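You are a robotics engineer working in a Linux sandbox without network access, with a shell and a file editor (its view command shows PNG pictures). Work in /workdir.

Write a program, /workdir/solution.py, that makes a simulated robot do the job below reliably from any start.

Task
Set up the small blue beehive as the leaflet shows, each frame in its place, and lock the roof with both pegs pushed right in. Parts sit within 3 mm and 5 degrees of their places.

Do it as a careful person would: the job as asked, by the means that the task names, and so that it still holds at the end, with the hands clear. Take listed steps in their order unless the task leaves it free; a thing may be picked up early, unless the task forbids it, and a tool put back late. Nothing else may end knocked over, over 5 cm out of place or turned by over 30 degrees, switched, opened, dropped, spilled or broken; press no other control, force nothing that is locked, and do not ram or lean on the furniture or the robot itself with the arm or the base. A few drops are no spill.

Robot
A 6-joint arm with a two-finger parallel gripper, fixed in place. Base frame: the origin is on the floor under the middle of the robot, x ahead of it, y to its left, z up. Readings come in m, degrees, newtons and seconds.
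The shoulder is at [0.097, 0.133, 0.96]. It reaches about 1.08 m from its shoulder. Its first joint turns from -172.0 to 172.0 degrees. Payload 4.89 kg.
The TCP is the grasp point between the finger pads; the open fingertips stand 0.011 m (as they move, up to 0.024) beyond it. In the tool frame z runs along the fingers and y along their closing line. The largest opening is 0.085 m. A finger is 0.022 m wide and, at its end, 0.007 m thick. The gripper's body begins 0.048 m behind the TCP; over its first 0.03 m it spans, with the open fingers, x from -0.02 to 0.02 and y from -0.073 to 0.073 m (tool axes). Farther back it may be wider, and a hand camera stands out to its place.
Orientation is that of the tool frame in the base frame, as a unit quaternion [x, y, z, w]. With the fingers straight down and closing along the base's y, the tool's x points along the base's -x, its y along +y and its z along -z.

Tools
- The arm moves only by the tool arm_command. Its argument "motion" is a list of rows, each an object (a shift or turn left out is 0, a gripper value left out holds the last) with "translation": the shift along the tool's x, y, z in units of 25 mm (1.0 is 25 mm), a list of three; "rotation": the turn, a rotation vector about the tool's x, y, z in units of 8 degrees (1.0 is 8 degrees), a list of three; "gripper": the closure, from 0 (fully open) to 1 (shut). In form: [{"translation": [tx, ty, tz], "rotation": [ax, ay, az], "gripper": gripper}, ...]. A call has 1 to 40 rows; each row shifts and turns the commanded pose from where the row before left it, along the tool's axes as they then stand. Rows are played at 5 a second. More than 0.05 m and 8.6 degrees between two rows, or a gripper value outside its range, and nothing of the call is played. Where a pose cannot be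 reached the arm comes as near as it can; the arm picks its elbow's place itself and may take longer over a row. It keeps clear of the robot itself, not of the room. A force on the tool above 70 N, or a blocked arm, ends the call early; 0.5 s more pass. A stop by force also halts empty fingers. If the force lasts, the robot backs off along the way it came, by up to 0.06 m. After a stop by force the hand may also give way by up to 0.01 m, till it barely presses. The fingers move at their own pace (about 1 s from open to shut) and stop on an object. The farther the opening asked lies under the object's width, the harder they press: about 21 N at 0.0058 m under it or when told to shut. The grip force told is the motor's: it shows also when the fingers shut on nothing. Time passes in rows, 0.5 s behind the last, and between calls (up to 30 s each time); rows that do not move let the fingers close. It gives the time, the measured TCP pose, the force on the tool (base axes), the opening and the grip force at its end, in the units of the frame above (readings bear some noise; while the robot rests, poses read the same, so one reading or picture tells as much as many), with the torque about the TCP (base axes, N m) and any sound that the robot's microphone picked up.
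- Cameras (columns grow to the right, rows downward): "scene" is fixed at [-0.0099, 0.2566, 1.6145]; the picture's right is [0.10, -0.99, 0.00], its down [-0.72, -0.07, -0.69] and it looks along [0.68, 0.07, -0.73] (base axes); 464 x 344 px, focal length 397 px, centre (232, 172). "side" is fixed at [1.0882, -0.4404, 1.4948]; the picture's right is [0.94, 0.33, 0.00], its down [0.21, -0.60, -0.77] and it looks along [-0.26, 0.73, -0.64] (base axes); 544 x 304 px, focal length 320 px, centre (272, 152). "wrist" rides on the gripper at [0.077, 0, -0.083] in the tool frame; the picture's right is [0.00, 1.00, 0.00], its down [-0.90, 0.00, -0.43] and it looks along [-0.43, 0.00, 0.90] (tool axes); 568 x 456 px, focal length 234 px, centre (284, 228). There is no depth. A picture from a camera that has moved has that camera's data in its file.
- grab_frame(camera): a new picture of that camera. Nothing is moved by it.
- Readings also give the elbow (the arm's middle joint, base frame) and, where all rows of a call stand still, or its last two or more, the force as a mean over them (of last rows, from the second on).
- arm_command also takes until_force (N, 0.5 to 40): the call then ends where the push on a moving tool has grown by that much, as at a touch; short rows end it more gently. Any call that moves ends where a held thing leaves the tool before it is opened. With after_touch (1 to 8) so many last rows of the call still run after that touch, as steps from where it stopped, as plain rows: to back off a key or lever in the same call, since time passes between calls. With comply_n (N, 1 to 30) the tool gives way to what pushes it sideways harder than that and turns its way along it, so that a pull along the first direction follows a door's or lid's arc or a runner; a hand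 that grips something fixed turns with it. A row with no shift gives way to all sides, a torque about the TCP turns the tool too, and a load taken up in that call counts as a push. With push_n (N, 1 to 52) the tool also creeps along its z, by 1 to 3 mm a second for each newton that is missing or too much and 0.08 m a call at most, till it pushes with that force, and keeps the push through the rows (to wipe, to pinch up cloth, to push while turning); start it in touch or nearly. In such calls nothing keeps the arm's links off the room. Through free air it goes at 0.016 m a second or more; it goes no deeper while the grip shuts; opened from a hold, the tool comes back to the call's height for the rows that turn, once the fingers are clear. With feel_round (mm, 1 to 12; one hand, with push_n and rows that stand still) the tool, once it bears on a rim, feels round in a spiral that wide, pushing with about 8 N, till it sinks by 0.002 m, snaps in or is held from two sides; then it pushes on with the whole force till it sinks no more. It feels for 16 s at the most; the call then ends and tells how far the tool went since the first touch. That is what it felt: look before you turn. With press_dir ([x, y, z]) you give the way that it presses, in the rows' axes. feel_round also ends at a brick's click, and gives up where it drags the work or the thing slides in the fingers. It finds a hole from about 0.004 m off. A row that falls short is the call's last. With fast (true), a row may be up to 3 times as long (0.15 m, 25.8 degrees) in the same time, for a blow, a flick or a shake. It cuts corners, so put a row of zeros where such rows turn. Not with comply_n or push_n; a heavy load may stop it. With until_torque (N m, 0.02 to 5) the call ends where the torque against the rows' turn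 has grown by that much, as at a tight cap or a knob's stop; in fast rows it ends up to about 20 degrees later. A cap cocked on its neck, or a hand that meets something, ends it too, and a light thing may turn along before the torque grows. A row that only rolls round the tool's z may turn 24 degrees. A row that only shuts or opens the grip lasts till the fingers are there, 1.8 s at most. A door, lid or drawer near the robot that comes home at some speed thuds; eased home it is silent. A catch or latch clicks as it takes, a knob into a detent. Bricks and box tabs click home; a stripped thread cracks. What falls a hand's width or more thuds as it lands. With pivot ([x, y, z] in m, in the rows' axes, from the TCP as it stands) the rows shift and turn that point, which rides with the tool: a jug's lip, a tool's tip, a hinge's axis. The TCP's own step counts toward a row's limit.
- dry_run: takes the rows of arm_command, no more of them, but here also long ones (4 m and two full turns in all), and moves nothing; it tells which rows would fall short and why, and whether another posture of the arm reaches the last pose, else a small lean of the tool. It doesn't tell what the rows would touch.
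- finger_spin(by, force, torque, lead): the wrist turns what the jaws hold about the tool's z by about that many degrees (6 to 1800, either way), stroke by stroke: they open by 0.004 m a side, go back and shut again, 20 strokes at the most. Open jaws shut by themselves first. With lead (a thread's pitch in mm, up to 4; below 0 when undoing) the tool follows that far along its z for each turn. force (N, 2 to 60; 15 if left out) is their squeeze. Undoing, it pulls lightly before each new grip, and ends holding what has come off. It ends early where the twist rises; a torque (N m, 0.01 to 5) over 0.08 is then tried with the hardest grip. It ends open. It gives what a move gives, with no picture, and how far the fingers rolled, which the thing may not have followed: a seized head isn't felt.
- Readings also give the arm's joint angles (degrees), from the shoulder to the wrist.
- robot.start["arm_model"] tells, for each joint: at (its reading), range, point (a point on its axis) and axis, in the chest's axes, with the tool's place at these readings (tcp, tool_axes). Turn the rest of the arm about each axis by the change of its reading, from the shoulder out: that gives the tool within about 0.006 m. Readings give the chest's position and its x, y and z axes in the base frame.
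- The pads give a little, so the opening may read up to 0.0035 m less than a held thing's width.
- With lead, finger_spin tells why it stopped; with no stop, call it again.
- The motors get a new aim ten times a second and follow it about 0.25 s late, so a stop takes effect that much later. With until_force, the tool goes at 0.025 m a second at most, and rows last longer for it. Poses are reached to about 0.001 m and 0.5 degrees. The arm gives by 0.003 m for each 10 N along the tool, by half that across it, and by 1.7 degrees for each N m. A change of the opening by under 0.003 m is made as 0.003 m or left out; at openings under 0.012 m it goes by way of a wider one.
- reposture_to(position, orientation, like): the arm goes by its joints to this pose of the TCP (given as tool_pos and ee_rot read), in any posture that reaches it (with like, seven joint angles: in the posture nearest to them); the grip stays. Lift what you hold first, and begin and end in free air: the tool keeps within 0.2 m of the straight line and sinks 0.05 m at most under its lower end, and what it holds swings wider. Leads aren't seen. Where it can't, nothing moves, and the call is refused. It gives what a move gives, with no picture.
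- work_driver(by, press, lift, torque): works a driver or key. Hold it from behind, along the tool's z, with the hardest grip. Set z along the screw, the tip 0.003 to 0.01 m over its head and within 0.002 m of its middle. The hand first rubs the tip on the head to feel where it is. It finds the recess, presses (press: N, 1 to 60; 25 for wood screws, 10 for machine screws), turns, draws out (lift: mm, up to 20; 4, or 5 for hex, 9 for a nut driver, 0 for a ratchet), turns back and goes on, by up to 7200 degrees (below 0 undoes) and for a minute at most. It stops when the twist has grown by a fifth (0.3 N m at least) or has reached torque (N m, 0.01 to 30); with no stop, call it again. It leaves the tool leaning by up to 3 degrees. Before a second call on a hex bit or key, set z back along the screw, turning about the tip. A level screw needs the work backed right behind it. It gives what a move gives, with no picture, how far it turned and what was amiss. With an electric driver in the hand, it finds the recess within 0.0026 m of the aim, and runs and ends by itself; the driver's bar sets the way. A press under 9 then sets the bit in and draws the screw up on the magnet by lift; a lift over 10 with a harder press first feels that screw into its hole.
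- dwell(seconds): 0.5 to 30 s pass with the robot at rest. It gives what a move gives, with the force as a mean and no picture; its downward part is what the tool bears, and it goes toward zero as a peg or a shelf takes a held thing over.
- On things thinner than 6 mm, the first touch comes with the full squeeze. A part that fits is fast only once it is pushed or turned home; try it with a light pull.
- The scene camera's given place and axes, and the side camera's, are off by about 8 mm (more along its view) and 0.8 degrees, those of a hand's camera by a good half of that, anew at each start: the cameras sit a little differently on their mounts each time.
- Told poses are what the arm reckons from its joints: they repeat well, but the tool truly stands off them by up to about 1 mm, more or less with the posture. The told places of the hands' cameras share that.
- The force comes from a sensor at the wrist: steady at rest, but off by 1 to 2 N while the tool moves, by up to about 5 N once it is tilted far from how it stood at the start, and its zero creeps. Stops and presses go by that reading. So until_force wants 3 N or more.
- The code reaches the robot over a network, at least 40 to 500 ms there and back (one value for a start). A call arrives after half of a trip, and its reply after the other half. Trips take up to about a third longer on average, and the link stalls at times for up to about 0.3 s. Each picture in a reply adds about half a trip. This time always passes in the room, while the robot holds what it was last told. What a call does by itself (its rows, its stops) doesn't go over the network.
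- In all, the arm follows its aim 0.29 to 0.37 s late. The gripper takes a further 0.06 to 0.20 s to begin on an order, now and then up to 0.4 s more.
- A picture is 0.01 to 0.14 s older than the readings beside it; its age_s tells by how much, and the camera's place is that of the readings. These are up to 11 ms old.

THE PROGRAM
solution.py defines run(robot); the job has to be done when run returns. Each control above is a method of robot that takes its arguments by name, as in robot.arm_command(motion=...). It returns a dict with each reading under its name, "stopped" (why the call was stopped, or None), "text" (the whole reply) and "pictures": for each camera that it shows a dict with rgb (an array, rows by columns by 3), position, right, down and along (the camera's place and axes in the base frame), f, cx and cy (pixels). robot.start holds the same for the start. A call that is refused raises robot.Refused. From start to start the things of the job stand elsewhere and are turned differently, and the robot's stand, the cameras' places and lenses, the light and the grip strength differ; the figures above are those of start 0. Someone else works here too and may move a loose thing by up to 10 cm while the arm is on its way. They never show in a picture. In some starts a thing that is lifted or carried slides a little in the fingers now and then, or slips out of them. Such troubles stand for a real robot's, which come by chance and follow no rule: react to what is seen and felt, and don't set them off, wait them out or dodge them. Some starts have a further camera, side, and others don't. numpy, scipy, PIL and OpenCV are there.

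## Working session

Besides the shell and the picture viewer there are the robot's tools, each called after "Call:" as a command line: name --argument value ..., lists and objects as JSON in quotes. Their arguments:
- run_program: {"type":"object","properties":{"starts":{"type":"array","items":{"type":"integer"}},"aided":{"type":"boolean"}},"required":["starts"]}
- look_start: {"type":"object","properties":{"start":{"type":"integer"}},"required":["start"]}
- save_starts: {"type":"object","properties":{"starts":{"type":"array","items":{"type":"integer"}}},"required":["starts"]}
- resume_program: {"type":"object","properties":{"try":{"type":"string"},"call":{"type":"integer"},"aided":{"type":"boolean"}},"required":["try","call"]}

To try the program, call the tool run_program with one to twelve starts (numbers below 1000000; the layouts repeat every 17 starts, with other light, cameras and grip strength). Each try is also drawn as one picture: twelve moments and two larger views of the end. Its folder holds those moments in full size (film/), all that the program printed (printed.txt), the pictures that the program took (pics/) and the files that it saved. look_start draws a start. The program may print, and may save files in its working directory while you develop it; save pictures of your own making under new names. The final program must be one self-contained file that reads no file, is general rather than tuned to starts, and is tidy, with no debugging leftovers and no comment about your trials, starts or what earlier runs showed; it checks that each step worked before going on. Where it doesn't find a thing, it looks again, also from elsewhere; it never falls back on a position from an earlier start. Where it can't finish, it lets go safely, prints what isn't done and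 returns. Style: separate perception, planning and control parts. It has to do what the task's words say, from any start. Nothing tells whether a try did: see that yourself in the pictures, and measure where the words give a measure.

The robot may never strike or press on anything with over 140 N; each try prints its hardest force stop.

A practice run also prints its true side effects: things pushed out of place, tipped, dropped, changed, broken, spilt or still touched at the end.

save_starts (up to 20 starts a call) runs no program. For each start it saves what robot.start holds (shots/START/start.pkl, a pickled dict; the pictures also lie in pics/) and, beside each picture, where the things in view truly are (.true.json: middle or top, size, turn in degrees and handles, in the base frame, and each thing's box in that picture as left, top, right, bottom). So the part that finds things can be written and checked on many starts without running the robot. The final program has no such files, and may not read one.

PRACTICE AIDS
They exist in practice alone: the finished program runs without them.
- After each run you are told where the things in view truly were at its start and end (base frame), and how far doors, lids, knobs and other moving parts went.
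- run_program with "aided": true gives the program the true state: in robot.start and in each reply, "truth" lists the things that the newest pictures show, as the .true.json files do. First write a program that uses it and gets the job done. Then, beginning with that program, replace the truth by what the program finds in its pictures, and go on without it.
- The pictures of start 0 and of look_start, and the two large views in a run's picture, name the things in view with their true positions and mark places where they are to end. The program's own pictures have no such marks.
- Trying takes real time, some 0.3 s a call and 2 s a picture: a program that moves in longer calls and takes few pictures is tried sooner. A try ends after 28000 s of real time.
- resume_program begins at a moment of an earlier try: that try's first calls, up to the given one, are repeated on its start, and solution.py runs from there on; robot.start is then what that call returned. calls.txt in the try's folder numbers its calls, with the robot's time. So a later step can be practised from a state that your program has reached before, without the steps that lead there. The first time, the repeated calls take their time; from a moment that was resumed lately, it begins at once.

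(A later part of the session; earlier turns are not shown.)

```bash
cd /workdir && cat src/d2_fallen.py src/d4_scene.py
```

```text
# ======================================================================================
# Perception: parts that have fallen and may lie in any way
# ======================================================================================

ANYHOW = freedom(10, 10)
QUARTER_TURNS = [pose(rotation=matrix) for matrix in Rotation.create_group("O").as_matrix()]


def along_edges(ends, count):
    """Evenly spread points on each of many straight edges, given by their ends."""
    shares = ((np.arange(count) + 0.5) / count)[:, None]
    return ends[:, None, 0] * (1 - shares) + ends[:, None, 1] * shares


def off_edges(points, ends):
    """How far each of the points is from each of the straight edges."""
    runs = ends[:, 1] - ends[:, 0]
    offsets = points[:, None] - ends[:, 0]
    shares = np.clip(np.sum(offsets * runs, -1) / np.sum(runs * runs, -1), 0, 1)
    return np.linalg.norm(offsets - shares[..., None] * runs, axis=-1)


def picture_edges(view, colour):
    """The straight edges in a picture that border on a colour, each as the rays through its two ends."""
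    detector, found = cv2.createLineSegmentDetector(), [np.zeros((0, 1, 4))]
    grey, red_green, yellow_blue = np.moveaxis(view.signal, 2, 0)
    for image in (90 * np.log1p(grey / 16), 128 + 200 * red_green / (grey + 30), 60 + 150 * yellow_blue / (grey + 30)):
        lines = detector.detect(np.clip(image, 0, 255).astype(np.uint8))[0]
        found += [] if lines is None else [lines]
    ends = np.vstack(found).reshape(-1, 2, 2)
    wanted = view.open_sight
    if colour:
        wanted = cv2.dilate(cv2.blur(view.colours.like(colour).astype(np.float32), (3, 3)), np.ones((5, 5), np.uint8))
    keep = (np.linalg.norm(ends[:, 0] - ends[:, 1], axis=1) > 8) & (sample(wanted, along_edges(ends, 5)).mean(1) > 0.35)
    return view.rays(ends[keep])


def edge_evidence(view, ends):
    """How clearly a view shows each of these edges in space, from 0 to 1."""
    pixels, inside = view.project(along_edges(ends, 7))
    run = pixels[:, -1] - pixels[:, 0]
    columns, rows = np.moveaxis(np.rint(pixels).astype(int) * inside[..., None], 2, 0)
    return (view.edge_map(0)[layer_of(run[:, ::-1] * (-1, 1))[:, None], rows, columns] * inside).mean(1) / 255


def crossings(view, rays, other, other_rays):
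    """Where in space the edges of one view would be if they were edges of another view: their numbers and ends."""
    normals = unit(np.cross(other_rays[:, 0], other_rays[:, 1]))
    depths = (normals @ (other.eye - view.eye))[:, None] / (np.einsum("iek,jk->ije", rays, normals) + 1e-12)
    steep = np.abs(unit(np.cross(rays[:, 0], rays[:, 1])) @ normals.T) < 0.985
    i, j = np.nonzero(steep & ((depths > 0.06) & (depths < 0.6)).all(2))
    ends = view.eye + depths[i, j][..., None] * rays[i]
    run = other_rays[j, 1] - other_rays[j, 0]
    one, two = (np.sort(np.einsum("iek,ik->ie", sight, run)) for sight in (unit(ends - other.eye), other_rays[j]))
    shared = np.minimum(one[:, 1], two[:, 1]) - np.maximum(one[:, 0], two[:, 0])
    keep = shared > 0.45 * np.maximum(one[:, 1] - one[:, 0], two[:, 1] - two[:, 0])
    return i[keep], ends[keep]


def space_edges(views, colour, middle, reach, bodies):
    """Straight edges in space round a point that belong to none of the known bodies, the clearest first."""
    rays, found = [picture_edges(view, colour) for view in views], []
    for view, own in zip(views, rays):
        others = [(other, theirs) for other, theirs in zip(views, rays) if other is not view]
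        numbers, ends = map(np.concatenate, zip(*(crossings(view, own, *other) for other in others)))
        scores = sum(np.square(edge_evidence(other, ends)) for other, _ in others)
        free = room_at(along_edges(ends, 3).reshape(-1, 3), bodies).reshape(-1, 3)
        known = np.abs(free).max(1) < 2 * MM
        scores *= np.where(known, 1.5, free.min(1) > -2 * MM)
        order = np.argsort(-scores)
        best = order[np.unique(numbers[order], return_index=True)[1]]
        best = best[(scores[best] > 0.5) & ~known[best] & (np.linalg.norm(ends[best, 0] - middle, axis=1) < reach)]
        found += zip(scores[best] * np.linalg.norm(ends[best, 0] - ends[best, 1], axis=1) ** 0.3, ends[best])
    edges = np.zeros((0, 2, 3))
    for _, ends in sorted(found, key=lambda pair: -pair[0]):
        if len(edges) < 200 and (off_edges(ends, edges).max(0) > 2.5 * MM).all():
            edges = np.vstack([edges, [ends]])
    return edges


def corner_frames(edges, slack):
    """For each two edges that are square to each other, in both orders: the frame that they span and their ends in it.

    Its x runs along the first edge, its y along the second, and its z leads from the one to the other.
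    """
    runs = unit(edges[:, 1] - edges[:, 0])
    i, j = np.nonzero(np.abs(runs @ runs.T) < slack)
    z = unit(np.cross(runs[i], runs[j]))
    axes = np.stack([runs[i], np.cross(z, runs[i]), z], -1)
    first, second = ((edges[k] - edges[i, :1]) @ axes for k in (i, j))
    across = second[:, :, 0].mean(1)[:, None]
    frames = np.tile(np.eye(4), (len(i), 1, 1))
    frames[:, :3, :3], frames[:, :3, 3] = axes, edges[i, 0] + across * runs[i]
    return frames, np.column_stack([first[:, :, 0] - across, second[:, :, 1], second[:, :, 2].mean(1)]), i < j


def corner_poses(shape, edges):
    """All poses that lay two of the shape's straight edges on two of these edges in space."""
    own_frames, own_ends, _ = corner_frames(np.vstack([shape.straight, shape.straight[:, ::-1]]), 0.01)
    to_part = np.linalg.inv(own_frames)
    frames, ends, once = corner_frames(edges, 0.13)
    poses = [np.zeros((0, 4, 4))]
    for frame, seen in zip(frames[once], ends[once]):
        over = ((own_ends - seen) * (1, -1, 1, -1, 0)).max(1)
        poses.append(frame @ to_part[(over < 4 * MM) & (np.abs(own_ends[:, 4] - seen[4]) < 2 * MM)])
    return np.vstack(poses)


def rough_scores(shape, views, poses):
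    """How well each of very many poses matches the edges in the views, without regard to what hides what."""
    index = np.flatnonzero(shape.kinds == Shape.CONVEX)
    index = index[np.linspace(0, len(index) - 1, 90).astype(int)]
    points, tangents = shape.points[index].T, shape.tangents[index].T
    scores = np.zeros(len(poses))
    for view, first in itertools.product(views, range(0, len(poses), 2000)):
        moved = inverse(view.camera) @ poses[first:first + 2000]
        axes = moved[:, :3, :3]
        local, run = axes @ points + moved[:, :3, 3:], axes @ tangents
        facing = np.minimum(*(np.sum(local * (axes @ side[index].T), 1) for side in (shape.normals, shape.others))) < 0
        flat = local[:, :2] / np.maximum(local[:, 2:], 1e-3)
        run = run[:, :2] - flat * run[:, 2:]
        layers = layer_of(np.column_stack([-run[:, 1].ravel(), run[:, 0].ravel()])).reshape(facing.shape)
        columns, rows = (np.clip(np.rint(view.centre[k] + view.focal * flat[:, k]), 0, size - 1).astype(int)
                         for k, size in enumerate((view.width, view.height)))
        scores[first:first + 2000] += np.sum(facing * (view.edge_map(1)[layers, rows, columns] / 255 - 0.2), 1)
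    return scores


def guess_poses(kind, views, middle, reach, bodies, count=14):
    """Rough poses of a part that lies anyhow round a point, from the straight edges that the views agree on."""
    shape = SHAPES[kind]
    poses = corner_poses(shape, space_edges(views, BODY_COLOURS.get(kind), middle, reach, bodies))
    marks = np.vstack([solid.middle + 0.8 * (solid.corners[:8] - solid.middle) for solid in shape.solids])
    points = np.einsum("kij,nj->kni", poses[:, :3, :3], marks) + poses[:, None, :3, 3]
    free = room_at(points.reshape(-1, 3), bodies).reshape(points.shape[:2]).min(1) > -3 * MM
    poses, points = poses[free], points[free]
    scores, best = rough_scores(shape, views, poses), []
    while len(best) < count and np.isfinite(scores).any():
        best.append(poses[scores.argmax()])
        scores[np.linalg.norm(np.sort(points, 1) - np.sort(points[scores.argmax()], 0), axis=2).max(1) < 5 * MM] = -np.inf
    return best


def likeliest(shape, views, guesses, bodies):
    """The best fit of a part that lies anyhow: from these guesses, or turned so that it fills the same room."""
    def best_of(poses):
        fits = [fit(shape, views, at, ANYHOW, (5, 4, 3, 2, 1.5, 1.5), bodies) for at in poses]
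        return max((found for found in fits if not overlaps(shape, found.at, bodies, 3 * MM)),
                   key=lambda found: found.evidence, default=Fit(np.eye(4), 0.0, 0, ANYHOW))

    found, size = best_of(guesses), np.ptp(shape.corners, axis=0)
    alike = [pose(shape.middle) @ turned @ pose(-shape.middle) for turned in QUARTER_TURNS
             if np.abs(np.abs(turned[:3, :3] @ size) - size).max() < 6 * MM]
    other = best_of([found.at @ turned for turned in alike]) if found.count else found
    return other if other.evidence > found.evidence + 5 else found


def frame_kind(views, at, bodies):
    """Tells a honey frame from a wax frame, by the red mark on its top and by the colour of its comb."""
    top = apply(at, MM * np.array([(x, y, 0.5) for x, y in lattice((-3, 3), span(28, 7))]))
    comb = apply(at, MM * np.array(list(itertools.product((-9.5, 9.5), (-20, 0, 20), (-35, -45, -55)))))
    votes = 0.0
    for view, (points, colour, sign) in itertools.product(views, ((top, "red", 1), (comb, "yellow", -1))):
        seen = points[view.sees(points, [(SHAPES["wax frame"].solids, at), *bodies])]
        votes += sign * np.sum(sample(view.colours.like(colour).astype(np.float32), view.project(seen)[0]) - 0.3)
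    return "honey frame" if votes > 0 else "wax frame"
# ======================================================================================
# Perception: what stands where
# ======================================================================================

STEADY = freedom((1.2, 1.2, 0.35), (0.05, 0.05, 1.2))
SEATED = freedom(0.6, 0.6)
RESTING = freedom((30, 30, 0.8), (0.1, 0.1, 20))
TILTED = freedom((30, 30, 6), (5, 5, 20))
FIRM = freedom((0.25, 0.15, 0.25), (0.1, 0.25, 0.15))
SLIDES = [(0.92, 0, freedom((0.4, 0.2, 4), (0.3, 1, 0.4)), offset_grid(zs=span(9, 1.5) + 6)),
          (0.8, 0, freedom((0.4, 0.2, 4), (0.3, 4, 0.4)),
           offset_grid(zs=span(12, 1.5) + 3, turns=span(20, 2.5), axis=Y)),
          (0.7, 80, freedom((3, 0.4, 6), (1.5, 8, 2)),
           offset_grid(span(12, 1.5), zs=span(12, 1.5) + 3, turns=span(20, 2.5), axis=Y))]
TWISTS = [(0.8, 0, freedom((1, 0.4, 4), (1, 3, 10)), offset_grid(zs=span(6, 1.5) + 3, turns=span(30, 1)))]
GROUNDS = MM * np.array([0, -12])
LEDGES = MM * np.array([12, 22, 122])
TABLE = [box((-900, 900), (-500, 900), (-100, -12))]
LEAFLET = [box((-900, 900), (255, 900), (-12, 275))]
ROOF_FRONT = SHAPES["roof"].only("front")
ROOF_PLACE = shift(z=75 * MM)


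class Thing:
    """A part of the kit, or a stand. While it sits in another thing or in the hand, it moves with that."""

    def __init__(self, kind, shape, at):
        self.kind, self.shape = kind, shape
        self.base, self.local = None, at

    @property
    def at(self):
        return self.local if self.base is None else self.base.at @ self.local

    @at.setter
    def at(self, at):
        self.local = at if self.base is None else inverse(self.base.at) @ at

    @property
    def middle(self):
        return apply(self.at, self.shape.middle)

    def attach(self, base):
        at, self.base = self.at, base
        self.at = at


def levelled(at):
    return flat_pose(*at[:3, 3], yaw_of(at))


class Scene:
    """What is known to stand on the table. `bench` is the frame of the hive as it was first found."""

    def __init__(self):
        self.hive, self.bench, self.things = None, None, []

    def begin(self, hive):
        self.hive = Thing("hive", HIVE, hive)
        self.bench = hive
        self.things = [self.hive]

    def bodies(self, *without):
        return [(TABLE, self.bench), (LEAFLET, self.bench)] + [
            (thing.shape.solids, thing.at) for thing in self.things if thing not in without]

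    def occluders(self, *without):
        return self.bodies(*without)[2:]

    def blanket(self, height):
        """A body that covers the whole table up to a height, for ways that must clear things not yet seen."""
        return [box((-900, 900), (-500, 900), (-100, height / MM))], self.bench

    def parts(self, kind):
        return [thing for thing in self.things if thing.kind == kind]

    def loose(self):
        return [thing for thing in self.things if thing.kind in SHAPES and thing.base is None]

    def missing(self):
        return [kind for kind, count in COUNTS.items() if len(self.parts(kind)) < count]

    def site(self, step):
        """The pose of the thing that takes a step's part. A peg goes through the roof and the hive: for it, the
        pose is shifted sideways so that the place lies between their two holes."""
        at = self.parts(step.site)[0].at
        if step.site != "roof":
            return at
        hole = step.place[:3, 3]
        return at @ shift(x=(apply(inverse(at) @ self.hive.at @ ROOF_PLACE, hole) - hole)[0] / 2)

    def add_board(self, views):
        found = settle(BOARD, views, self.bench @ shift(y=-55 * MM), 40, 4, bodies=self.occluders())
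        self.things.append(Thing("board", BOARD, found.at))

    def find(self, kind, faces, views, middle, size, levels):
        area = self.bench @ shift(*apply(inverse(self.bench), middle)[:2])
        return find(SHAPES[kind], faces, views, area, size, levels, self.bodies()[:1] + self.occluders(),
                    COUNTS[kind] - len(self.parts(kind)))

    def add_parts(self, views):
        """Takes stock of the parts as they are laid out."""
        for kind in self.missing():
            poses = self.find(kind, top_faces(kind), views, apply(self.bench, (0.02, -0.04, 0)), (1.2, 0.6), GROUNDS)
            self.things += [Thing(kind, SHAPES[kind], at) for at in poses]
        self.add_stands(views)

    def stray(self, kind, views, middle):
        """A missing part that these views of a point seem to show, however it may lie; or None."""
        small, shape = tumbled_faces(kind), SHAPES[kind]
        level = self.find(kind, top_faces(kind) + small, views, middle, (0.44, 0.44),
                          [*GROUNDS, *LEDGES] if small else GROUNDS)
        guesses = [] if small else guess_poses(kind, views, middle, 0.25, self.bodies())
        best = likeliest(shape, views, level + guesses, self.occluders())
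        if best.good(0.6, 100):
            level = [at for at in level if apart(shape, at, best.at) < 4 * MM] or [best.at]
        if level and (not kind.endswith("frame") or frame_kind(views, level[0], self.occluders()) == kind):
            return Thing(kind, shape, level[0])
        return None

    def add_stands(self, views):
        """Adds the stands that the feeder and the gate come in."""
        for frame in self.parts("feeder")[:0 if self.parts("rack") else 1]:
            self.add_stand("rack", RACK, views, [frame.at @ shift(x * MM, 0, -97 * MM) for x in span(92, 46)])
        for gate in self.parts("gate")[:0 if self.parts("holder") else 1]:
            self.add_stand("holder", HOLDER, views, [gate.at, gate.at @ turn(Z, 180)])

    def add_stand(self, kind, shape, views, guesses):
        near = nearest_views(views, guesses[0][:3, 3] + 0.05 * Z, 4) or views
        found = max((settle(shape, near, at, 4, 2, bodies=self.occluders(), tries=1) for at in guesses),
                    key=lambda found: found.support)
        self.things.append(Thing(kind, shape, found.at))

    def gone(self, thing, view):
        """Whether the view shows clearly that a thing is no longer where it was."""
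        found = fit(thing.shape, [view], thing.at, STEADY, (4, 3, 2), self.occluders(thing))
        return (found.count >= max(50, len(thing.shape.points) / 6) and found.support < 0.3
                and unit(view.eye - thing.middle)[2] > 0.6)

    def track(self, thing, views):
        """Fits a resting thing near where it was last seen. Tells whether it is there; None if it is out of sight."""
        bodies = self.occluders(thing)
        at = levelled(thing.at) if thing is self.hive else thing.at
        found = fit(thing.shape, views, at, STEADY, bodies=bodies)
        if found.count < (120 if thing is self.hive else 25):
            return None
        if found.support < 0.72:
            moved = settle(thing.shape, views, at, 8, 8, RESTING, bodies)
            found = moved if moved.good(found.support + 0.1, 40) else found
        if found.support < 0.65 and thing is not self.hive:
            tilted = fit(thing.shape, views, found.at, TILTED, (6, 5, 4, 3, 2, 1.5, 1.5), bodies)
            found = tilted if tilted.good(found.support + 0.15, 40) else found
        if found.good(0.5):
            thing.at = found.at
        return found.good(0.5)

    def refit(self, thing, views):
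        """Fits a loose part anew, however it may lie. Tells whether it is there."""
        bodies = self.occluders(thing)
        steady = fit(thing.shape, views, thing.at, STEADY, bodies=bodies)
        free = likeliest(thing.shape, views, [thing.at], bodies)
        turned = free.count and gap(free.at, thing.at)[1] > 45 and free.evidence > steady.evidence
        found = free if turned or free.good(steady.support + 0.08, 50) else steady
        there = found.good(0.55 if found.at[2, 2] > 0.999 else 0.67, 40)
        if there:
            thing.at = found.at
        return there

    def track_placed(self, thing, views, guesses):
        """Fits a part that may not have gone all the way in. Tells whether it is there; None if it is out of sight."""
        bodies = self.occluders(thing)
        found = fit(thing.shape, views, guesses[0], SEATED, bodies=bodies)
        if found.count < 20:
            return None
        if found.support < 0.9:
            other = max((fit(thing.shape, views, guess, TILTED, (8, 6, 5, 4, 3, 2, 1.5, 1.5), bodies)
                         for guess in guesses), key=lambda other: other.support)
            found = other if other.support > found.support + 0.12 else found
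        if found.good(0.55):
            thing.at = found.at
        return found.good(0.55)

    def track_held(self, thing, view, gripped):
        """Fits the part in the hand, given its pose there so far. Gives that pose, or a new one if it has slid."""
        side = view.tool[:3, 1]
        ahead = unit(np.cross(side, -Z))
        pads = pose(apply(view.tool, (0, 0, fingertip(view.opening) - 6 * MM)),
                    np.column_stack([ahead, side, np.cross(ahead, side)]))
        at, bodies = view.tool @ gripped, self.occluders(thing)
        firm = found = fit(thing.shape, [view], at, FIRM, bodies=bodies, frame=pads)
        for enough, least, free, grid in SLIDES + TWISTS * (thing.kind == "crown board"):
            if found.support < enough and firm.count >= least:
                slid = best_fit(thing.shape, [view], at, pads, grid, 2, free, bodies)
                better = slid.good(found.support + 0.1) and apart(thing.shape, found.at, slid.at) > 1.3 * MM
                found = slid if better else found
        if not found.good(0.5):
            return gripped
        thing.at = found.at
        return gripped if found is firm else thing.local
```

View /workdir/runs/017_start26/film.png

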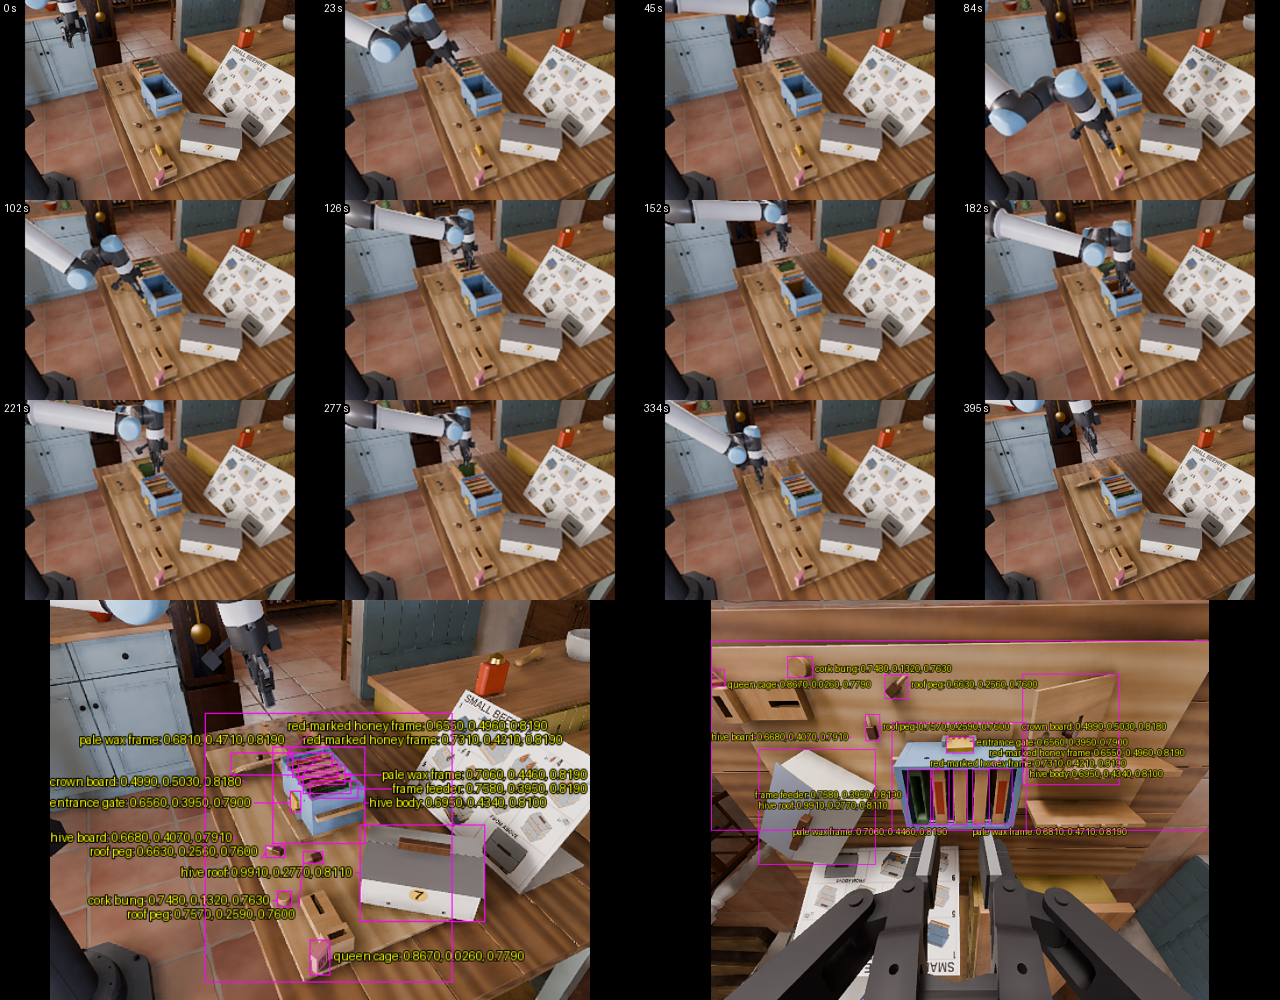

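```bash
cd /workdir && cat src/f_clearance.py src/g_grips.py
```

```text
# ======================================================================================
# Planning: clearance and routes
# ======================================================================================

LINK_RADIUS = 52 * MM
NEAREST_WRIST = 0.29
TRAVEL_MARGIN = 12 * MM
STANDOFF = 0.07


@functools.cache
def hand_points(millimetres):
    """Points on the hand's surface at an opening (tool frame), and the room that each one needs round it."""
    solids = hand_solids(millimetres)
    groups = [(solid.surface(4 * MM), 0.0) for solid in solids[0:2] + solids[4:6]]
    groups += [(solid.surface(8 * MM), 4 * MM) for solid in solids[2:4] + solids[6:]]
    groups += [(MM * np.array([(0, 0, z) for z in range(-100, -190, -20)]), 43 * MM),
               (box((60, 92), (-46, 46), (-112, -76)).surface(12 * MM), 5 * MM),
               (box((30, 60), (-15, 15), (-125, -95)).surface(12 * MM), 5 * MM)]
    return (np.vstack([points for points, _ in groups]),
            np.concatenate([np.full(len(points), room) for points, room in groups]))


def clearance(points, room, bodies, enough=30 * MM):
    """The least free distance between points, each with room round it, and bodies; at most `enough`."""
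    room = np.broadcast_to(room, len(points))
    least = enough
    for solids, at in bodies:
        local = apply(inverse(at), points)
        low, high = (local - room[:, None]).min(0) - least, (local + room[:, None]).max(0) + least
        for solid in solids:
            if (solid.high > low).all() and (solid.low < high).all():
                least = min(least, (solid.distance(local) - room).min())
    return least


class Load:
    """What the hand is like on a way: its opening, and the shape that it holds with its pose in the tool frame."""

    def __init__(self, opening, shape=None, hold=None):
        self.points, self.room = hand_points(int(np.clip(round(opening / MM), 0, 85)))
        if shape is not None:
            self.points = np.vstack([self.points, apply(hold, shape.surface)])
            self.room = np.concatenate([self.room, np.zeros(len(shape.surface))])


class Leg:
    """A stretch of a route: the tool's pose as a function of the share of the way."""

    def __init__(self, along):
        self.along = along
        poses = [along(share) for share in np.linspace(0, 1, 7)]
        self.length, self.angle = 6 * np.max([gap(a, b) for a, b in zip(poses, poses[1:])], axis=0)

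    def poses(self, step, turn_step):
        count = int(max(self.length / step, self.angle / turn_step)) + 1
        return [self.along(share) for share in np.linspace(0, 1, count + 1)]


def line(start, end):
    return Leg(lambda share: blend(start, end, share))


class Planner:
    """Tells where the arm can go without touching anything, and by which way."""

    def __init__(self, start):
        self.arm = Kinematics(start)
        self.bracket = inverse(tool_pose(start)) @ camera_pose(start["pictures"]["wrist"])

    def links(self, tool):
        """Points along the arm, or None where the pose is out of easy reach or the arm would meet itself."""
        solved = self.arm.solve(tool)
        if solved is None:
            return None
        (swing, _, bend, pitch, yaw, roll), links = solved
        fine = (abs(swing) < 165 and 14 < bend < 152 and 10 < pitch < 215 and 25 < yaw < 155 and abs(roll) < 172
                and np.hypot(*(links[1] - self.arm.foot)[:2]) > NEAREST_WRIST)
        return links if fine else None

    def free(self, tool, load, bodies):
        """The free distance round the arm, the hand and its load; far below zero where it is out of reach."""
        links = self.links(tool)
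        if links is None:
            return -1.0
        return clearance(np.vstack([apply(tool, load.points), links]),
                         np.concatenate([load.room, np.full(len(links), LINK_RADIUS)]), bodies)

    def passes(self, leg, load, bodies, margin, step=15 * MM):
        poses = leg.poses(step, 6.0)
        return (all(self.links(tool) is not None for tool in poses[1:])
                and all(self.free(tool, load, bodies) >= margin for tool in poses[1:]))

    def standoff(self, tool, load, bodies, distance=STANDOFF):
        """A pose from which the hand gets to this one in a straight line, or None."""
        margin = min(3 * MM, self.free(tool, load, bodies) - 0.7 * MM)
        back = -tool[:3, 2]
        inward = -unit((tool[:3, 3] - self.arm.foot) * (1, 1, 0))
        slide = tool[:3, 0] * (inward @ tool[:3, 0])
        for way, share in itertools.product((back, Z, unit(back + 0.4 * slide)), (1.0, 0.6)):
            start = pose(share * distance * way) @ tool
            if self.passes(line(tool, start), load, bodies, margin, 7 * MM):
                return start
        return None

    def raised(self, tool, height, inward):
        out = tool.copy()
        out[2, 3] = max(tool[2, 3], height)
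        out[:2, 3] -= inward * unit((tool[:3, 3] - self.arm.foot)[:2])
        return out

    def ways_up(self, tool, height, load, bodies):
        """A free way from a pose up to a height, as its corners: straight up, or partly inwards if reach is short."""
        margin = min(TRAVEL_MARGIN / 2, self.free(tool, load, bodies) - 0.7 * MM)
        for inward, share in ((0, 0), (0.04, 0.5), (0.04, 0), (0.09, 0.5), (0.09, 0), (0.15, 0)):
            corners = [tool, self.raised(tool, tool[2, 3] + share * (height - tool[2, 3]), 0),
                       self.raised(tool, height, inward)]
            corners = [tool] + [b for a, b in zip(corners, corners[1:]) if gap(a, b)[0] > 0.1 * MM]
            if all(self.passes(line(a, b), load, bodies, margin) for a, b in zip(corners, corners[1:])):
                return corners
        return None

    def route(self, start, end, load, bodies, beneath=()):
        """Legs that lead from one pose to another over the bodies, and on the way across over those beneath; or None."""
        ends = min(self.free(start, load, bodies), self.free(end, load, bodies))
        if self.links(end) is None:
            return None
        distance, angle = gap(start, end)
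        if distance < 0.06 and angle < 20 and self.passes(line(start, end), load, bodies,
                                                          min(TRAVEL_MARGIN, ends - 0.7 * MM), 5 * MM):
            return [line(start, end)]
        for height in min(start[2, 3], end[2, 3]) + 0.03 * np.arange(13):
            up, down = self.ways_up(start, height, load, bodies), self.ways_up(end, height, load, bodies)
            if up is None or down is None:
                continue
            across = Leg(functools.partial(self.arm.swing, up[-1], down[-1]))
            if self.passes(across, load, [*bodies, *beneath], TRAVEL_MARGIN):
                down = down[::-1]
                return [*map(line, up, up[1:]), across, *map(line, down, down[1:])]
        return None

    def viewpoints(self, point, distance, heading, lean):
        """Reachable tool poses whose camera has the point well in view, those nearest to the wish first."""
        choices = sorted(itertools.product(range(-180, 180, 15), (-20, -10, 0, 10, 20, 30, 40, 50)),
                         key=lambda choice: abs(choice[0]) / 45 + abs(choice[1]) / 15)
        sight = self.bracket[:3, :3] @ unit((0, -0.12, 1))
        for more_heading, more_lean in choices:
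            if -30 <= lean + more_lean <= 45:
                tool = hand_pose(point, heading + more_heading, lean + more_lean)
                tool = tool @ pose(-self.bracket[:3, 3] - distance * sight)
                if self.links(tool) is not None:
                    yield tool
# ======================================================================================
# Planning: the leaflet's steps, and grips for them
# ======================================================================================

class Step:
    """A part's place in the thing that takes it, and the stops before it where the hand waits and looks.

    The stops are offsets from the place (mm). From the last one the part goes straight in.
    """

    def __init__(self, name, kind, site, place, *stops):
        self.name, self.kind, self.site, self.place = name, kind, site, place
        self.stops = [pose(MM * np.array(stop)) @ place for stop in stops]
        self.way = -unit(stops[-1])
        self.rest = place @ shift(0, -1 * MM, -1 * MM) @ turn(X, 7) if site == "roof" else place
        self.part = None

    def before(self, distance):
        """The part's pose in its site, this far before its place."""
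        return pose(-distance * self.way) @ self.place

    def met_by(self, local):
        """Whether a part with this pose in the site sits in its place. How deep a peg sits is told by touch."""
        off = apply(local, SHAPES[self.kind].middle) - apply(self.rest, SHAPES[self.kind].middle)
        askew = min(gap(local @ symmetry, self.rest)[1] for symmetry in symmetries(self.kind))
        if self.kind == "peg":
            return np.linalg.norm(off * (1, 0.3, 1)) < 3 * MM and askew < 50
        return np.linalg.norm(off) < 2.5 * MM and askew < 20 and local[:3, 2] @ self.rest[:3, 2] > np.cos(np.radians(4))


def set_down(kind, place):
    """A step that only sets a part down, at this pose over the board."""
    return Step(f"{kind} on the board", kind, "board", place, (0, 0, 25))


def leaflet():
    def place(*millimetres):
        return pose(MM * np.array(millimetres))

    frames = [("honey frame", 1), ("honey frame", 4), ("wax frame", 2), ("wax frame", 3), ("feeder", 5)]
    return [Step("gate in its guides", "gate", "hive", place(0, -72, 12), (0, -20, 40), (0, 0, 36)),
            *(Step(f"{kind} in slot {slot}", kind, "hive", place(36 * (slot - 3), 0, 110), (0, 0, 105), (0, 0, 26))
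              for kind, slot in frames),
            Step("crown board on the hive", "crown board", "hive", place(0, 0, 111), (0, 0, 70), (0, 0, 14)),
            Step("cork in the round hole", "cork", "crown board", place(72, 0, 2), (0, 0, 45), (0, 0, 17)),
            Step("queen cage in the slot", "queen cage", "crown board", place(-18, 0, -29), (0, 0, 75), (0, 0, 47)),
            Step("roof on the hive", "roof", "hive", ROOF_PLACE, (0, 0, 85)),
            Step("left peg in", "peg", "roof", place(-54, -75, 11), (0, -60, 0), (0, -27, 0)),
            Step("right peg in", "peg", "roof", place(54, -75, 11), (0, -60, 0), (0, -27, 0))]


def symmetries(kind):
    """The turns after which a part looks and fits the same."""
    if kind == "cork":
        return [turn(Z, angle) for angle in range(0, 360, 15)]
    if kind == "peg":
        return [turn(Y, angle) for angle in range(0, 360, 90)]
    return [turn(Z, angle) for angle in ((0,) if kind in ("roof", "crown board") else (0, 180))]


def rests(kind):
    """The poses in which a part can be set down on level ground."""
    tipped = {"gate": [turn(X, 90)], "queen cage": [turn(Y, 86)], "cork": [turn(X, 90)],
              "honey frame": [turn(X, 99)], "wax frame": [turn(X, 99)], "feeder": [turn(X, 99)]}
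    return [resting(SHAPES[kind], rotation) for rotation in [np.eye(4), *tipped.get(kind, ())]]


class Grip:
    """A way to hold a part: its width there (mm), and the hand's pose at the fingertips in the part's frame."""

    def __init__(self, width, tips, cost=0.0):
        self.width, self.cost = width * MM, cost
        self.tool = tips @ shift(z=-fingertip(self.width))
        pads = tips @ shift(z=-6 * MM)
        self.swayed = {sway: pads @ turn(X, sway) @ inverse(pads) @ self.tool for sway in (0, 6, -6, 12, -12)}


def grip_over(width, x, lowest, heading, lean, cost=0.0):
    """A grip whose pads are centred over a spot on the part's x axis and reach down to a height."""
    tips = turn(Z, heading)[:3, 0] * 5 * np.tan(np.radians(lean)) + (x, 0, lowest + 11 * abs(np.sin(np.radians(lean))))
    return Grip(width, hand_pose(MM * tips, heading, lean), cost + abs(lean) / 20)


def grip_before(width, farthest, lowest, lean, cost):
    """A grip that leans away from a wall behind the part: its pads reach to a limit in y and down to a height."""
    tips = (0, farthest - 11 * np.cos(np.radians(lean)), lowest + 11 * np.sin(np.radians(lean)))
    return Grip(width, hand_pose(MM * np.array(tips), 90, lean), cost)


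@functools.cache
def grips(kind):
    """The ways to hold a part of this kind for putting it in its place."""
    if kind == "gate":
        return [grip_before(48, 3, 32, lean, abs(lean - 20) / 10) for lean in (15, 20, 25)]
    if kind == "crown board":
        return [grip_over(20, 23, 14, heading, lean, 2 * abs(np.cos(np.radians(heading))))
                for heading in range(0, 360, 30) for lean in (0, 10)]
    if kind == "cork":
        return [grip_over(28, 0, 11.5, heading, lean, abs(heading - 90) / 90)
                for heading in (30, 60, 90, 120, 150) for lean in (0, 10)]
    if kind == "queen cage":
        standing = [grip_over(width, 0, 43, heading, lean)
                    for width, heading in ((16, 90), (16, 270), (36, 0), (36, 180)) for lean in (0, 10, 20)]
        return standing + [Grip(36, hand_pose(MM * np.array((-1.5, 0, 46.5)), heading, lean), 3)
                           for heading, lean in ((0, 45), (180, -45))]
    if kind == "roof":
        return [grip_over(16, 0, 102, heading, lean) for heading in (0, 180) for lean in (0, 10, -10, 20, -20)]
    if kind == "peg":
        return [grip_before(16, -3.5, -6.5, lean, abs(lean - 25) / 10) for lean in (20, 25, 30)]
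    return [grip_over(22, 0, -8, 90, lean) for lean in (0, 10)]


PEG_PUSH = grip_before(0, -24, -9.3, 25, 0)
PAD = MM * np.array([(x, 0, -z) for x in range(-10, 11, 2) for z in range(1, 30, 2)])


def pinch_boxes(kind):
    """Boxes within a part (mm) whose opposite faces can be pinched, each with the axes across which they can."""
    if kind == "gate":
        return [(((-24, 24), (-4, 4), (0, 52)), (X, Y, Z))]
    if kind == "queen cage":
        return [(((-8, 8), (-18, 18), (40, 54)), (X, Y)), (((-6.5, 6.5), (-15, 15), (0, 40)), (Y,)),
                (((-6.5, 6.5), (-15, 15), (0, 54)), (Z,))]
    if kind == "cork":
        return [(((-14, 14), (-12, 12), (9, 23)), (X,)), (((-10, 10), (-10, 10), (0, 23)), (Z,))]
    if kind == "peg":
        return [(((-8, 8), (-24, 0), (-8, 8)), (X,))]
    if kind in ("roof", "crown board"):
        return []
    body = (-11, 11) if kind == "feeder" else (-9, 9)
    return [(((-11, 11), (-60, 60), (-18, 0)), (X,)), (((-11, 11), (30, 60), (-18, 0)), (X,)),
            ((body, (28, 48), (-85, -13)), (X,)), ((body, (-48, 48), (-85, -65)), (X,)),
            (((-11, 11), (48, 60), (-12, 0)), (Z,))]


def pinch(shape, limits, axis, angle, margin):
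    """A grip on a box within a part: as near the part's middle as it can be while the pads stay short of the box's
    far sides. None if too little of the pads would bear, or if the hand would meet the part."""
    low, high = MM * np.array(limits, float).T
    width, across = abs((high - low) @ axis), np.roll(axis, 1)
    anchor = np.where(axis, (low + high) / 2, np.clip(shape.middle, low, high))
    tips = pose(anchor, np.column_stack([across, axis, np.cross(across, axis)])) @ turn(Y, angle) @ shift(z=7 * MM)
    ahead = np.sign(tips[:3, 2].round(3))
    reach = (ahead * apply(tips, MM * np.array([(-11, 0, 0), (11, 0, 0)]))).max(0)
    tips[:3, 3] -= ahead * np.maximum(reach - np.where(ahead > 0, high, -low) + margin, 0)
    pad = apply(tips, PAD)
    bearing = pad[((pad > low) & (pad < high)).all(1)]
    if len(bearing) < 10:
        return None
    grip = Grip(width / MM, tips, 20 / len(bearing) + np.linalg.norm(bearing.mean(0) - shape.middle) / (30 * MM))
    hand = hand_points(round(width / MM) + 6)[0]
    return grip if clearance(apply(grip.tool, hand), 0, [(shape.solids, np.eye(4))]) > 0.5 * MM else None


@functools.cache
def moving_grips(kind):
    """All grips that are good enough to move a part to a better spot, or to turn it over."""
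    found = [pinch(SHAPES[kind], limits, sign * axis, angle, margin * MM) for limits, axes in pinch_boxes(kind)
             for axis, sign, angle, margin in itertools.product(axes, (1, -1), range(5, 360, 10), (1.3, 3))]
    return grips(kind) + [grip for grip in found if grip]


class Transfer:
    """How to take a part: the turn that renames its sides, the grip, and the hand's pose and opening as it comes.

    The hand may come swayed sideways from the grip's own pose; the part then rights itself between the pads.
    """

    def __init__(self, symmetry, grip, tool, opening, cost):
        self.symmetry, self.grip, self.tool, self.opening, self.cost = symmetry, grip, tool, opening, cost


class Handling:
    """Chooses grips that suit both where a part lies and where it is to go. `failed` lists tool poses to shun."""

    STEEP = -0.55

    def __init__(self, planner, scene):
        self.planner, self.scene = planner, scene
        self.failed = []

    def strain(self, tool):
        """A cost for poses near the ends of the arm's range."""
        (_, _, bend, _, _, roll), _ = self.planner.arm.solve(tool)
        return (roll / 150) ** 4 + 2 * ramp(bend, 35, 14)

    def failures(self, tool, distance=6 * MM, angle=8):
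        return sum(np.all(np.less(gap(tool, other), (distance, angle))) for other in self.failed)

    def release_gap(self, tool, width, way, bodies, margin=0.8 * MM):
        """How far before this pose the hand has to let go for its opening fingers to stay clear; None if too far."""
        load = Load(width + 4 * MM)
        for distance in MM * np.arange(0, 21):
            if self.planner.free(pose(-distance * way) @ tool, load, bodies) >= margin:
                return distance
        return None

    def takings(self, kind, at, choices, bodies):
        """Ways to take a part with these grips, each given with a cost: one way for each grip, the best first."""
        options = []
        for symmetry, (grip, cost) in itertools.product(symmetries(kind), choices):
            for sway, local in grip.swayed.items():
                tool = at @ symmetry @ local
                if tool[2, 2] < self.STEEP and self.planner.links(tool) is not None and self.failures(tool) < 2:
                    total = cost + grip.cost + self.strain(tool) + abs(sway) / 2 + 1 + tool[2, 2] + 3 * self.failures(tool)
                    options += [Transfer(symmetry, grip, local, min(WIDEST, grip.width + spare * MM), total + more)
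                                for spare, more in ((14, 0), (9, 0.5), (6, 1.5))]
        offered = set()
        for option in sorted(options, key=lambda option: option.cost):
            tool, load = at @ option.symmetry @ option.tool, Load(option.opening)
            if (option.grip not in offered and self.planner.free(tool, load, bodies) >= 0.8 * MM
                    and self.planner.standoff(tool, load, bodies) is not None):
                offered.add(option.grip)
                yield option

    def placing(self, tool, width, step, bodies):
        """The cost of bringing a part to a step's place with the tool at this pose in its frame; None if it cannot."""
        site = self.scene.parts(step.site)[0].at
        last, first = site @ step.place @ tool, site @ step.stops[0] @ tool
        if last[2, 2] > self.STEEP or self.planner.links(last) is None or self.planner.links(first) is None:
            return None
        if step.site == "board":
            return self.strain(last) if self.planner.free(last, Load(width + 4 * MM), bodies) > 0.8 * MM else None
        early = self.release_gap(last, width, site[:3, :3] @ step.way, bodies)
        return None if early is None else self.strain(last) + early / (5 * MM)

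    def spots(self, part):
        """Steps that set a part down on a free stretch of the board, in each way that it can rest."""
        board = self.scene.parts("board")[0]
        others, found = self.scene.occluders(part, board), []
        for rest, yaw in itertools.product(rests(part.kind), range(0, 360, 45)):
            centred = pose(-apply(rest, part.shape.middle) * (1, 1, 0)) @ rest
            places = (flat_pose(x * MM, -110 * MM, 0, yaw) @ centred for x in (60, 0, 120, -60, 180, -120, -180, -240))
            free = (place for place in places
                    if clearance(apply(board.at @ place, part.shape.surface), 0, others) > 22 * MM)
            found += [set_down(part.kind, place) for place in itertools.islice(free, 1)]
        return found

    def hop(self, takings, onward, bodies):
        """The best of the takings with which the part can be set down on one of these spots, given with their costs."""
        options = [(taking.cost + cost, taking, spot) for cost, spot in onward for taking in takings]
        for cost, taking, spot in sorted(options, key=lambda option: option[0]):
            if self.placing(taking.grip.tool, taking.grip.width, spot, bodies) is not None:
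                return cost, taking, spot
        return None

    def plan(self, part, step):
        """How to take a part, and the step to take it to: its own if a grip suits both ends, else a spot on the board
        from which it gets there with one or two new grips. None if there is no way."""
        bodies, board = self.scene.bodies(part), self.scene.parts("board")[0].at
        choices = [(grip, self.placing(grip.tool, grip.width, step, bodies)) for grip in grips(part.kind)]
        choices = [(grip, cost) for grip, cost in choices if cost is not None]

        def direct(at):
            return next(self.takings(part.kind, at, choices, bodies), None)

        def moving(at):
            return list(self.takings(part.kind, at, [(grip, 0) for grip in moving_grips(part.kind)], bodies))

        if taking := direct(part.at):
            return taking, step
        takings, spots = moving(part.at), self.spots(part)
        last = [(taking.cost, spot) for spot in spots if (taking := direct(board @ spot.place))]
        found = self.hop(takings, last, bodies)
        for spot in spots if found is None else ():
            first = self.hop(takings, [(0, spot)], bodies)
            if first and self.hop(moving(board @ spot.place), last, bodies):
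                found = first
                break
        return found and found[1:]
```

```bash
cd /workdir && sed -n 150,182p src/i_job.py; cat src/e_kinematics.py
```

```text
        hive = self.scene.hive
        views = self.inspect(apply(hive.at, HIVE.top))
        if self.scene.track(hive, views) is False:
            moved = settle(HIVE, views, hive.at, 100, 30, RESTING, self.scene.occluders(hive))
            if moved.good(0.65, 200):
                hive.at = moved.at
        return views

    def sits(self, part, step, views):
        """Whether the views show a part in its place; None if it is out of sight. Raises LookupError if it is gone."""
        site = self.scene.parts(step.site)[0]
        guesses = [site.at @ pose(-MM * short * step.way) @ step.rest for short in (0, 5, 10, 16)]
        seen = self.scene.track_placed(part, views, guesses)
        return seen and step.met_by(inverse(site.at) @ part.at)


# ======================================================================================
# The job: taking parts and putting them in
# ======================================================================================

NUDGES = [(0, 0, 0), (0, 0, 0), (1, 0, 0), (-1, 0, 0), (0, 1, 0), (0, -1, 0), (0, 0, 1), (0, 0, -1),
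          (2, 0, 0), (-2, 0, 0)]


class Fitter:
    """Takes parts and puts them in their places, checking each move by sight and by touch."""

    def __init__(self, mover, scout):
        self.mover, self.scout = mover, scout
        self.arm, self.planner, self.scene = mover.arm, mover.planner, mover.scene
        self.handling = Handling(self.planner, self.scene)
        self.gripped, self.origin, self.trail = None, None, []

# ======================================================================================
# Planning: reach
# ======================================================================================

DOWN = np.diag([-1.0, 1.0, -1.0, 1.0])


def hand_pose(point, heading, lean=0.0, sway=0.0):
    """The tool at a point, fingers down, its camera looking towards the heading.

    A positive lean swings the fingers towards the heading, which lowers the camera; sway tips them sideways.
    """
    return pose(point) @ turn(Z, heading) @ turn(Y, -lean) @ turn(X, sway) @ DOWN


class Kinematics:
    """The arm's measures, and its joint angles for a tool pose (elbow up, wrist not flipped)."""

    def __init__(self, start):
        model = start["arm_model"]
        chest = pose(start["chest position"], np.array(start["chest axes"]).T)
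        foot, _, _, elbow, wrist, hub, _ = apply(chest, model["point"])
        tcp = apply(chest, model["tcp"])
        side = chest[:3, :3] @ model["axis"][1]
        fingers = chest[:3, :3] @ model["axis"][6]

        def in_plane(v):
            return np.linalg.norm(v - (v @ side) * side)

        self.foot = foot
        self.upper, self.fore = in_plane(elbow - foot), in_plane(wrist - elbow)
        self.fore_offset, self.offset = (wrist - foot) @ side, (hub - foot) @ side
        self.hand = (tcp - hub) @ fingers
        self.link = np.linalg.norm(tcp - self.hand * fingers - hub)
        self.limits = np.delete(np.array(model["range"]), 2, axis=0)

    def wrist_axes(self, point, fingers):
        """The wrist's centre, the normal of the arm's plane, and the direction of the link before the wrist."""
        centre = point - self.hand * fingers
        out = centre - self.foot
        swing = np.arctan2(out[1], out[0]) - np.arcsin(min(1.0, self.offset / np.hypot(*out[:2])))
        side = np.array([-np.sin(swing), np.cos(swing), 0.0])
        return centre, side, unit(np.cross(fingers, side))

    def roll(self, tool):
        """The last joint's angle."""
        link = self.wrist_axes(tool[:3, 3], tool[:3, 2])[2]
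        return np.degrees(np.arctan2(link @ tool[:3, 1], -link @ tool[:3, 0]))

    def rolled(self, point, fingers, roll):
        """The tool pose with the fingers this way and the last joint at this angle."""
        link = self.wrist_axes(point, fingers)[2]
        return pose(point, np.column_stack([-link, np.cross(fingers, -link), fingers])) @ turn(Z, roll)

    def solve(self, tool):
        """The six joint angles and points along the arm's outer links, or None if out of reach."""
        fingers = tool[:3, 2]
        centre, side, link = self.wrist_axes(tool[:3, 3], fingers)
        ahead = np.cross(side, Z)
        hub = centre - self.link * link
        out, up = (hub - self.foot) @ ahead, (hub - self.foot)[2]
        cosine = (out ** 2 + up ** 2 - self.upper ** 2 - self.fore ** 2) / (2 * self.upper * self.fore)
        if abs(cosine) > 1:
            return None
        bend = np.arccos(cosine)
        lift = np.arctan2(out, up) - np.arctan2(self.fore * np.sin(bend), self.upper + self.fore * cosine)
        pitch = np.arctan2(link @ ahead, link[2])
        pitch += 2 * np.pi * (pitch < -np.pi / 2)
        joints = np.degrees([np.arctan2(ahead[1], ahead[0]), lift, bend, lift + bend + np.pi / 2 - pitch,
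                             np.pi / 2 - np.arcsin(fingers @ side), np.radians(self.roll(tool))])
        wrist = hub - (self.offset - self.fore_offset) * side
        elbow = self.foot + self.upper * (np.sin(lift) * ahead + np.cos(lift) * Z) + self.fore_offset * side
        links = [centre + 0.03 * fingers, centre - 0.02 * fingers, hub, hub - 0.02 * link, (hub + wrist) / 2, wrist,
                 *(wrist + share * (elbow - wrist) for share in (0.15, 0.3, 0.5, 0.75))]
        return joints, np.array(links)

    def swing(self, start, end, share):
        """A pose on the way round the robot's foot, with the last joint turning evenly and so within its range."""
        ends = np.array([start[:3, 3], end[:3, 3]]) - self.foot
        radii, angles = np.hypot(ends[:, 0], ends[:, 1]), np.arctan2(ends[:, 1], ends[:, 0])
        weights = np.array([1 - share, share])
        radius, angle = weights @ radii, weights @ angles
        point = self.foot + [radius * np.cos(angle), radius * np.sin(angle), weights @ ends[:, 2]]
        fingers = unit(sum(weight * turn(Z, np.degrees(angle - own))[:3, :3] @ tool[:3, 2]
                           for weight, own, tool in zip(weights, angles, (start, end))))
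        return self.rolled(point, fingers, weights @ [self.roll(start), self.roll(end)])
```

```bash
cd /workdir && cat drop0.py; cat g1.py | head -40; cat k1.py; cat dev.py; cat lg.sh
```

```text
# ---- drop statistics (development only)
import random
RNG=random.Random()
def _carry(self,step):
    k=self.steps.index(step)
    RNG.seed(int(self.start['pictures']['wrist']['rgb'].sum())+k)
    if k==11: return
    try:
        part=self.choose(step)
        target=self.take(part,step)
        if k in (2,4,6) and not (k==6 and RNG.random()<0.3):
            self.put_in(target); self.let_go(target); step.part=part; return
        legs=self.planner.route(self.arm.at,self.tool_for(target,target.stops[0]),self.load(),self.scene.bodies(self.held))
        poses=[]
        for leg in legs:
            shares=np.linspace(0,1,int(max(leg.length/0.02,leg.angle/4))+3)[1:]
            poses+=[leg.along(s*s*(3-2*s)) for s in shares]
        n=RNG.randint(min(8,len(poses)-1),min(len(poses)-1,30))
        path=[self.arm.aim,*poses[:n+3]]
        rows=[{"translation":(s[:3]/ROW_SHIFT).tolist(),"rotation":(np.degrees(s[3:])/ROW_TURN).tolist()} for s in (untwist(inverse(a)@b) for a,b in zip(path,path[1:]))]
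        rows[n]['gripper']=float(1-(self.width+0.008)/WIDEST)
        self.arm.note(self.arm.robot.arm_command(motion=rows+[STILL]*2)); self.arm.aim=self.arm.at
        where=part.middle; self.held=None; self.scene.things.remove(part); first=len(VIEWS)
        self.arm.open(0.085)
        where[2]=self.scene.bench[2,3]+0.05
        for offset,heading in (((0,0),0),((-0.06,0.04),70),((0.06,0.04),-70),((0,-0.08),0)):
            self.visit(where+self.scene.bench[:3,:2]@offset,0.27,heading,height=0.17)
        log('DROP',step.kind,'row',n,'of',len(poses),'at',*(apply(inverse(self.scene.bench),where)*1000).round(0),'views',first,len(VIEWS))
        step.part=part
    except Exception as e:
        log('!! err',repr(e))
        if self.held is not None:
            self.arm.open(self.width+0.006); self.scene.things.remove(self.held); self.held=None
Job.carry_out=_carry
Job.search=lambda *a:None
Job.push_home=lambda *a:True
from d0 import *
import sys
from multiprocessing import Pool
LAY={};START={}
for k in range(17):
    d={}
    for f in sorted(glob.glob(f'shots/{k}/pics/*.true.json')):
        t=json.load(open(f)); t=t if isinstance(t,list) else t.get('things',t)
        for o in t: d[(o['name'],tuple(o['centre']))]=o
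    LAY[k]=list(d.values()); START[k]=pickle.load(open(f'shots/{k}/start.pkl','rb'))
K={'roof':'roof','crown':'crown board','feeder':'feeder','honey':'honey frame','wax':'wax frame','gate':'gate','cage':'queen cage','cork':'cork','peg':'peg'}
def scene_of(k):
    g=[o for o in LAY[k] if o['name']=='entrance gate'][0]['centre']
    H=flat_pose(g[0]-0.124,g[1]+0.298,0.752,-45)@shift(0,0.0165,0)
    sc=Scene(); sc.begin(H); sc.things.append(Thing('board',BOARD,H@shift(y=-0.0547)))
    for o in LAY[k]:
        n=NAMES.get(o['name'])
        if n in K:
            at=truth_pose(o)
            if n=='cage' and o['tilt']>40:
                at=flat_pose(*o['centre'][:2],0.740,o['yaw']+180)@resting(SHAPES['queen cage'],turn(Y,86)); at[:2,3]+=np.array(o['centre'][:2])-apply(at,(0,0,0.027))[:2]
            sc.things.append(Thing(K[n],SHAPES[K[n]],at))
    sc.things.append(Thing('rack',RACK,sc.parts('feeder')[0].at@shift(z=-0.097)))
    sc.things.append(Thing('holder',HOLDER,sc.parts('gate')[0].at))
    return sc
def chain(hd,sc,part,st):
    out=''
    for hop in range(4):
        r=hd.plan(part,st)
        if r is None: return out+' NONE'
        o,to=r; out+=f' {o.cost:.1f}'
        if to is st: return out
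        out+=f' >{to.place[0,3]*1000:.0f},z{to.place[2,2]:.1f} w{o.grip.width*1000:.0f}'; part.at=sc.parts('board')[0].at@to.place
    return out+' LOOP'
def job(k):
    sc=scene_of(k); pl=Planner(START[k]); hd=Handling(pl,sc); out=f'{k:2d}'; t=time.time()
    for st in leaflet():
        site=sc.parts(st.site)[0]; c=[p for p in sc.parts(st.kind) if p.base is None]
        if not c: out+=f' | {st.kind[:4]} unseen'; continue
        part=c[0]; out+=f' | {st.kind[:3]}'+chain(hd,sc,part,st)
from d0 import *
import sys
def drop(n):
    d=pickle.load(open(f'drops/{n}.pkl','rb')); out=[]
    for r in d['views']:
        v=View(r['pic'],r['tool'],r['opening']); v.camera=v.told@d['mount']; v.truth=r['truth']; v.things=r['things']; out.append(v)
    d['vs']=out; H=d['hive']
    known=[(k,at) for k,at in out[0].things]
    seen={tuple(o['centre']):o for v in out for o in v.truth or [] if KIND.get(o['name'])==d['kind']}
    c=[o for o in seen.values() if not any(k==d['kind'] and np.linalg.norm(apply(at,ALL[k].middle)-o['centre'])<0.01 for k,at in known)]
    d['true']=min(c or seen.values(),key=lambda o:np.linalg.norm(apply(inverse(H),o['centre'])[:2]*1000-d['near']))
    return d
if __name__=='__main__':
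    ims=[]
    for n in map(int,sys.argv[1:]):
        d=drop(n); c=np.array(d['true']['centre'])
        v=min(d['vs'],key=lambda v:np.linalg.norm(v.project(c[None])[0][0]-(284,180)))
        im=crop(v,c,80,2).copy(); cv2.putText(im,f"{n} {d['kind']}",(4,16),0,0.55,(255,255,0),2); ims.append(im)
    tile(ims,'v/a.png',4)
import glob,os,json,pickle
from PIL import Image
def source(parts='abcdef'):
    return "\n\n".join(open(f).read() for f in sorted(glob.glob('/workdir/src/*.py')) if os.path.basename(f)[0] in parts)
def loadpic(path):
    import numpy as np
    p=json.load(open(path[:-4]+'.json'))
    for k in ('position','right','down','along'): p[k]=np.array(p[k])
    p['rgb']=np.array(Image.open(path).convert('RGB')); return p
def save(a,name,s=1):
    import cv2
    Image.fromarray(cv2.resize(a,None,fx=s,fy=s,interpolation=cv2.INTER_CUBIC) if s!=1 else a).save(name)
#!/bin/bash
# usage: lg.sh run from-pattern [n]
sed -n "/$2/,\$p" runs/$1/log.txt | grep -v "follow True" | sed 's/the force on the tool changed by as much as was asked; the commanded pose now lies on the row.s line, as far along as the tool got//; s/-0\.0/0/g; s/ 0\.0/ 0/g;s/\[0\.0/[0/g' | cut -c1-${4:-200} | head -${3:-60}
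```

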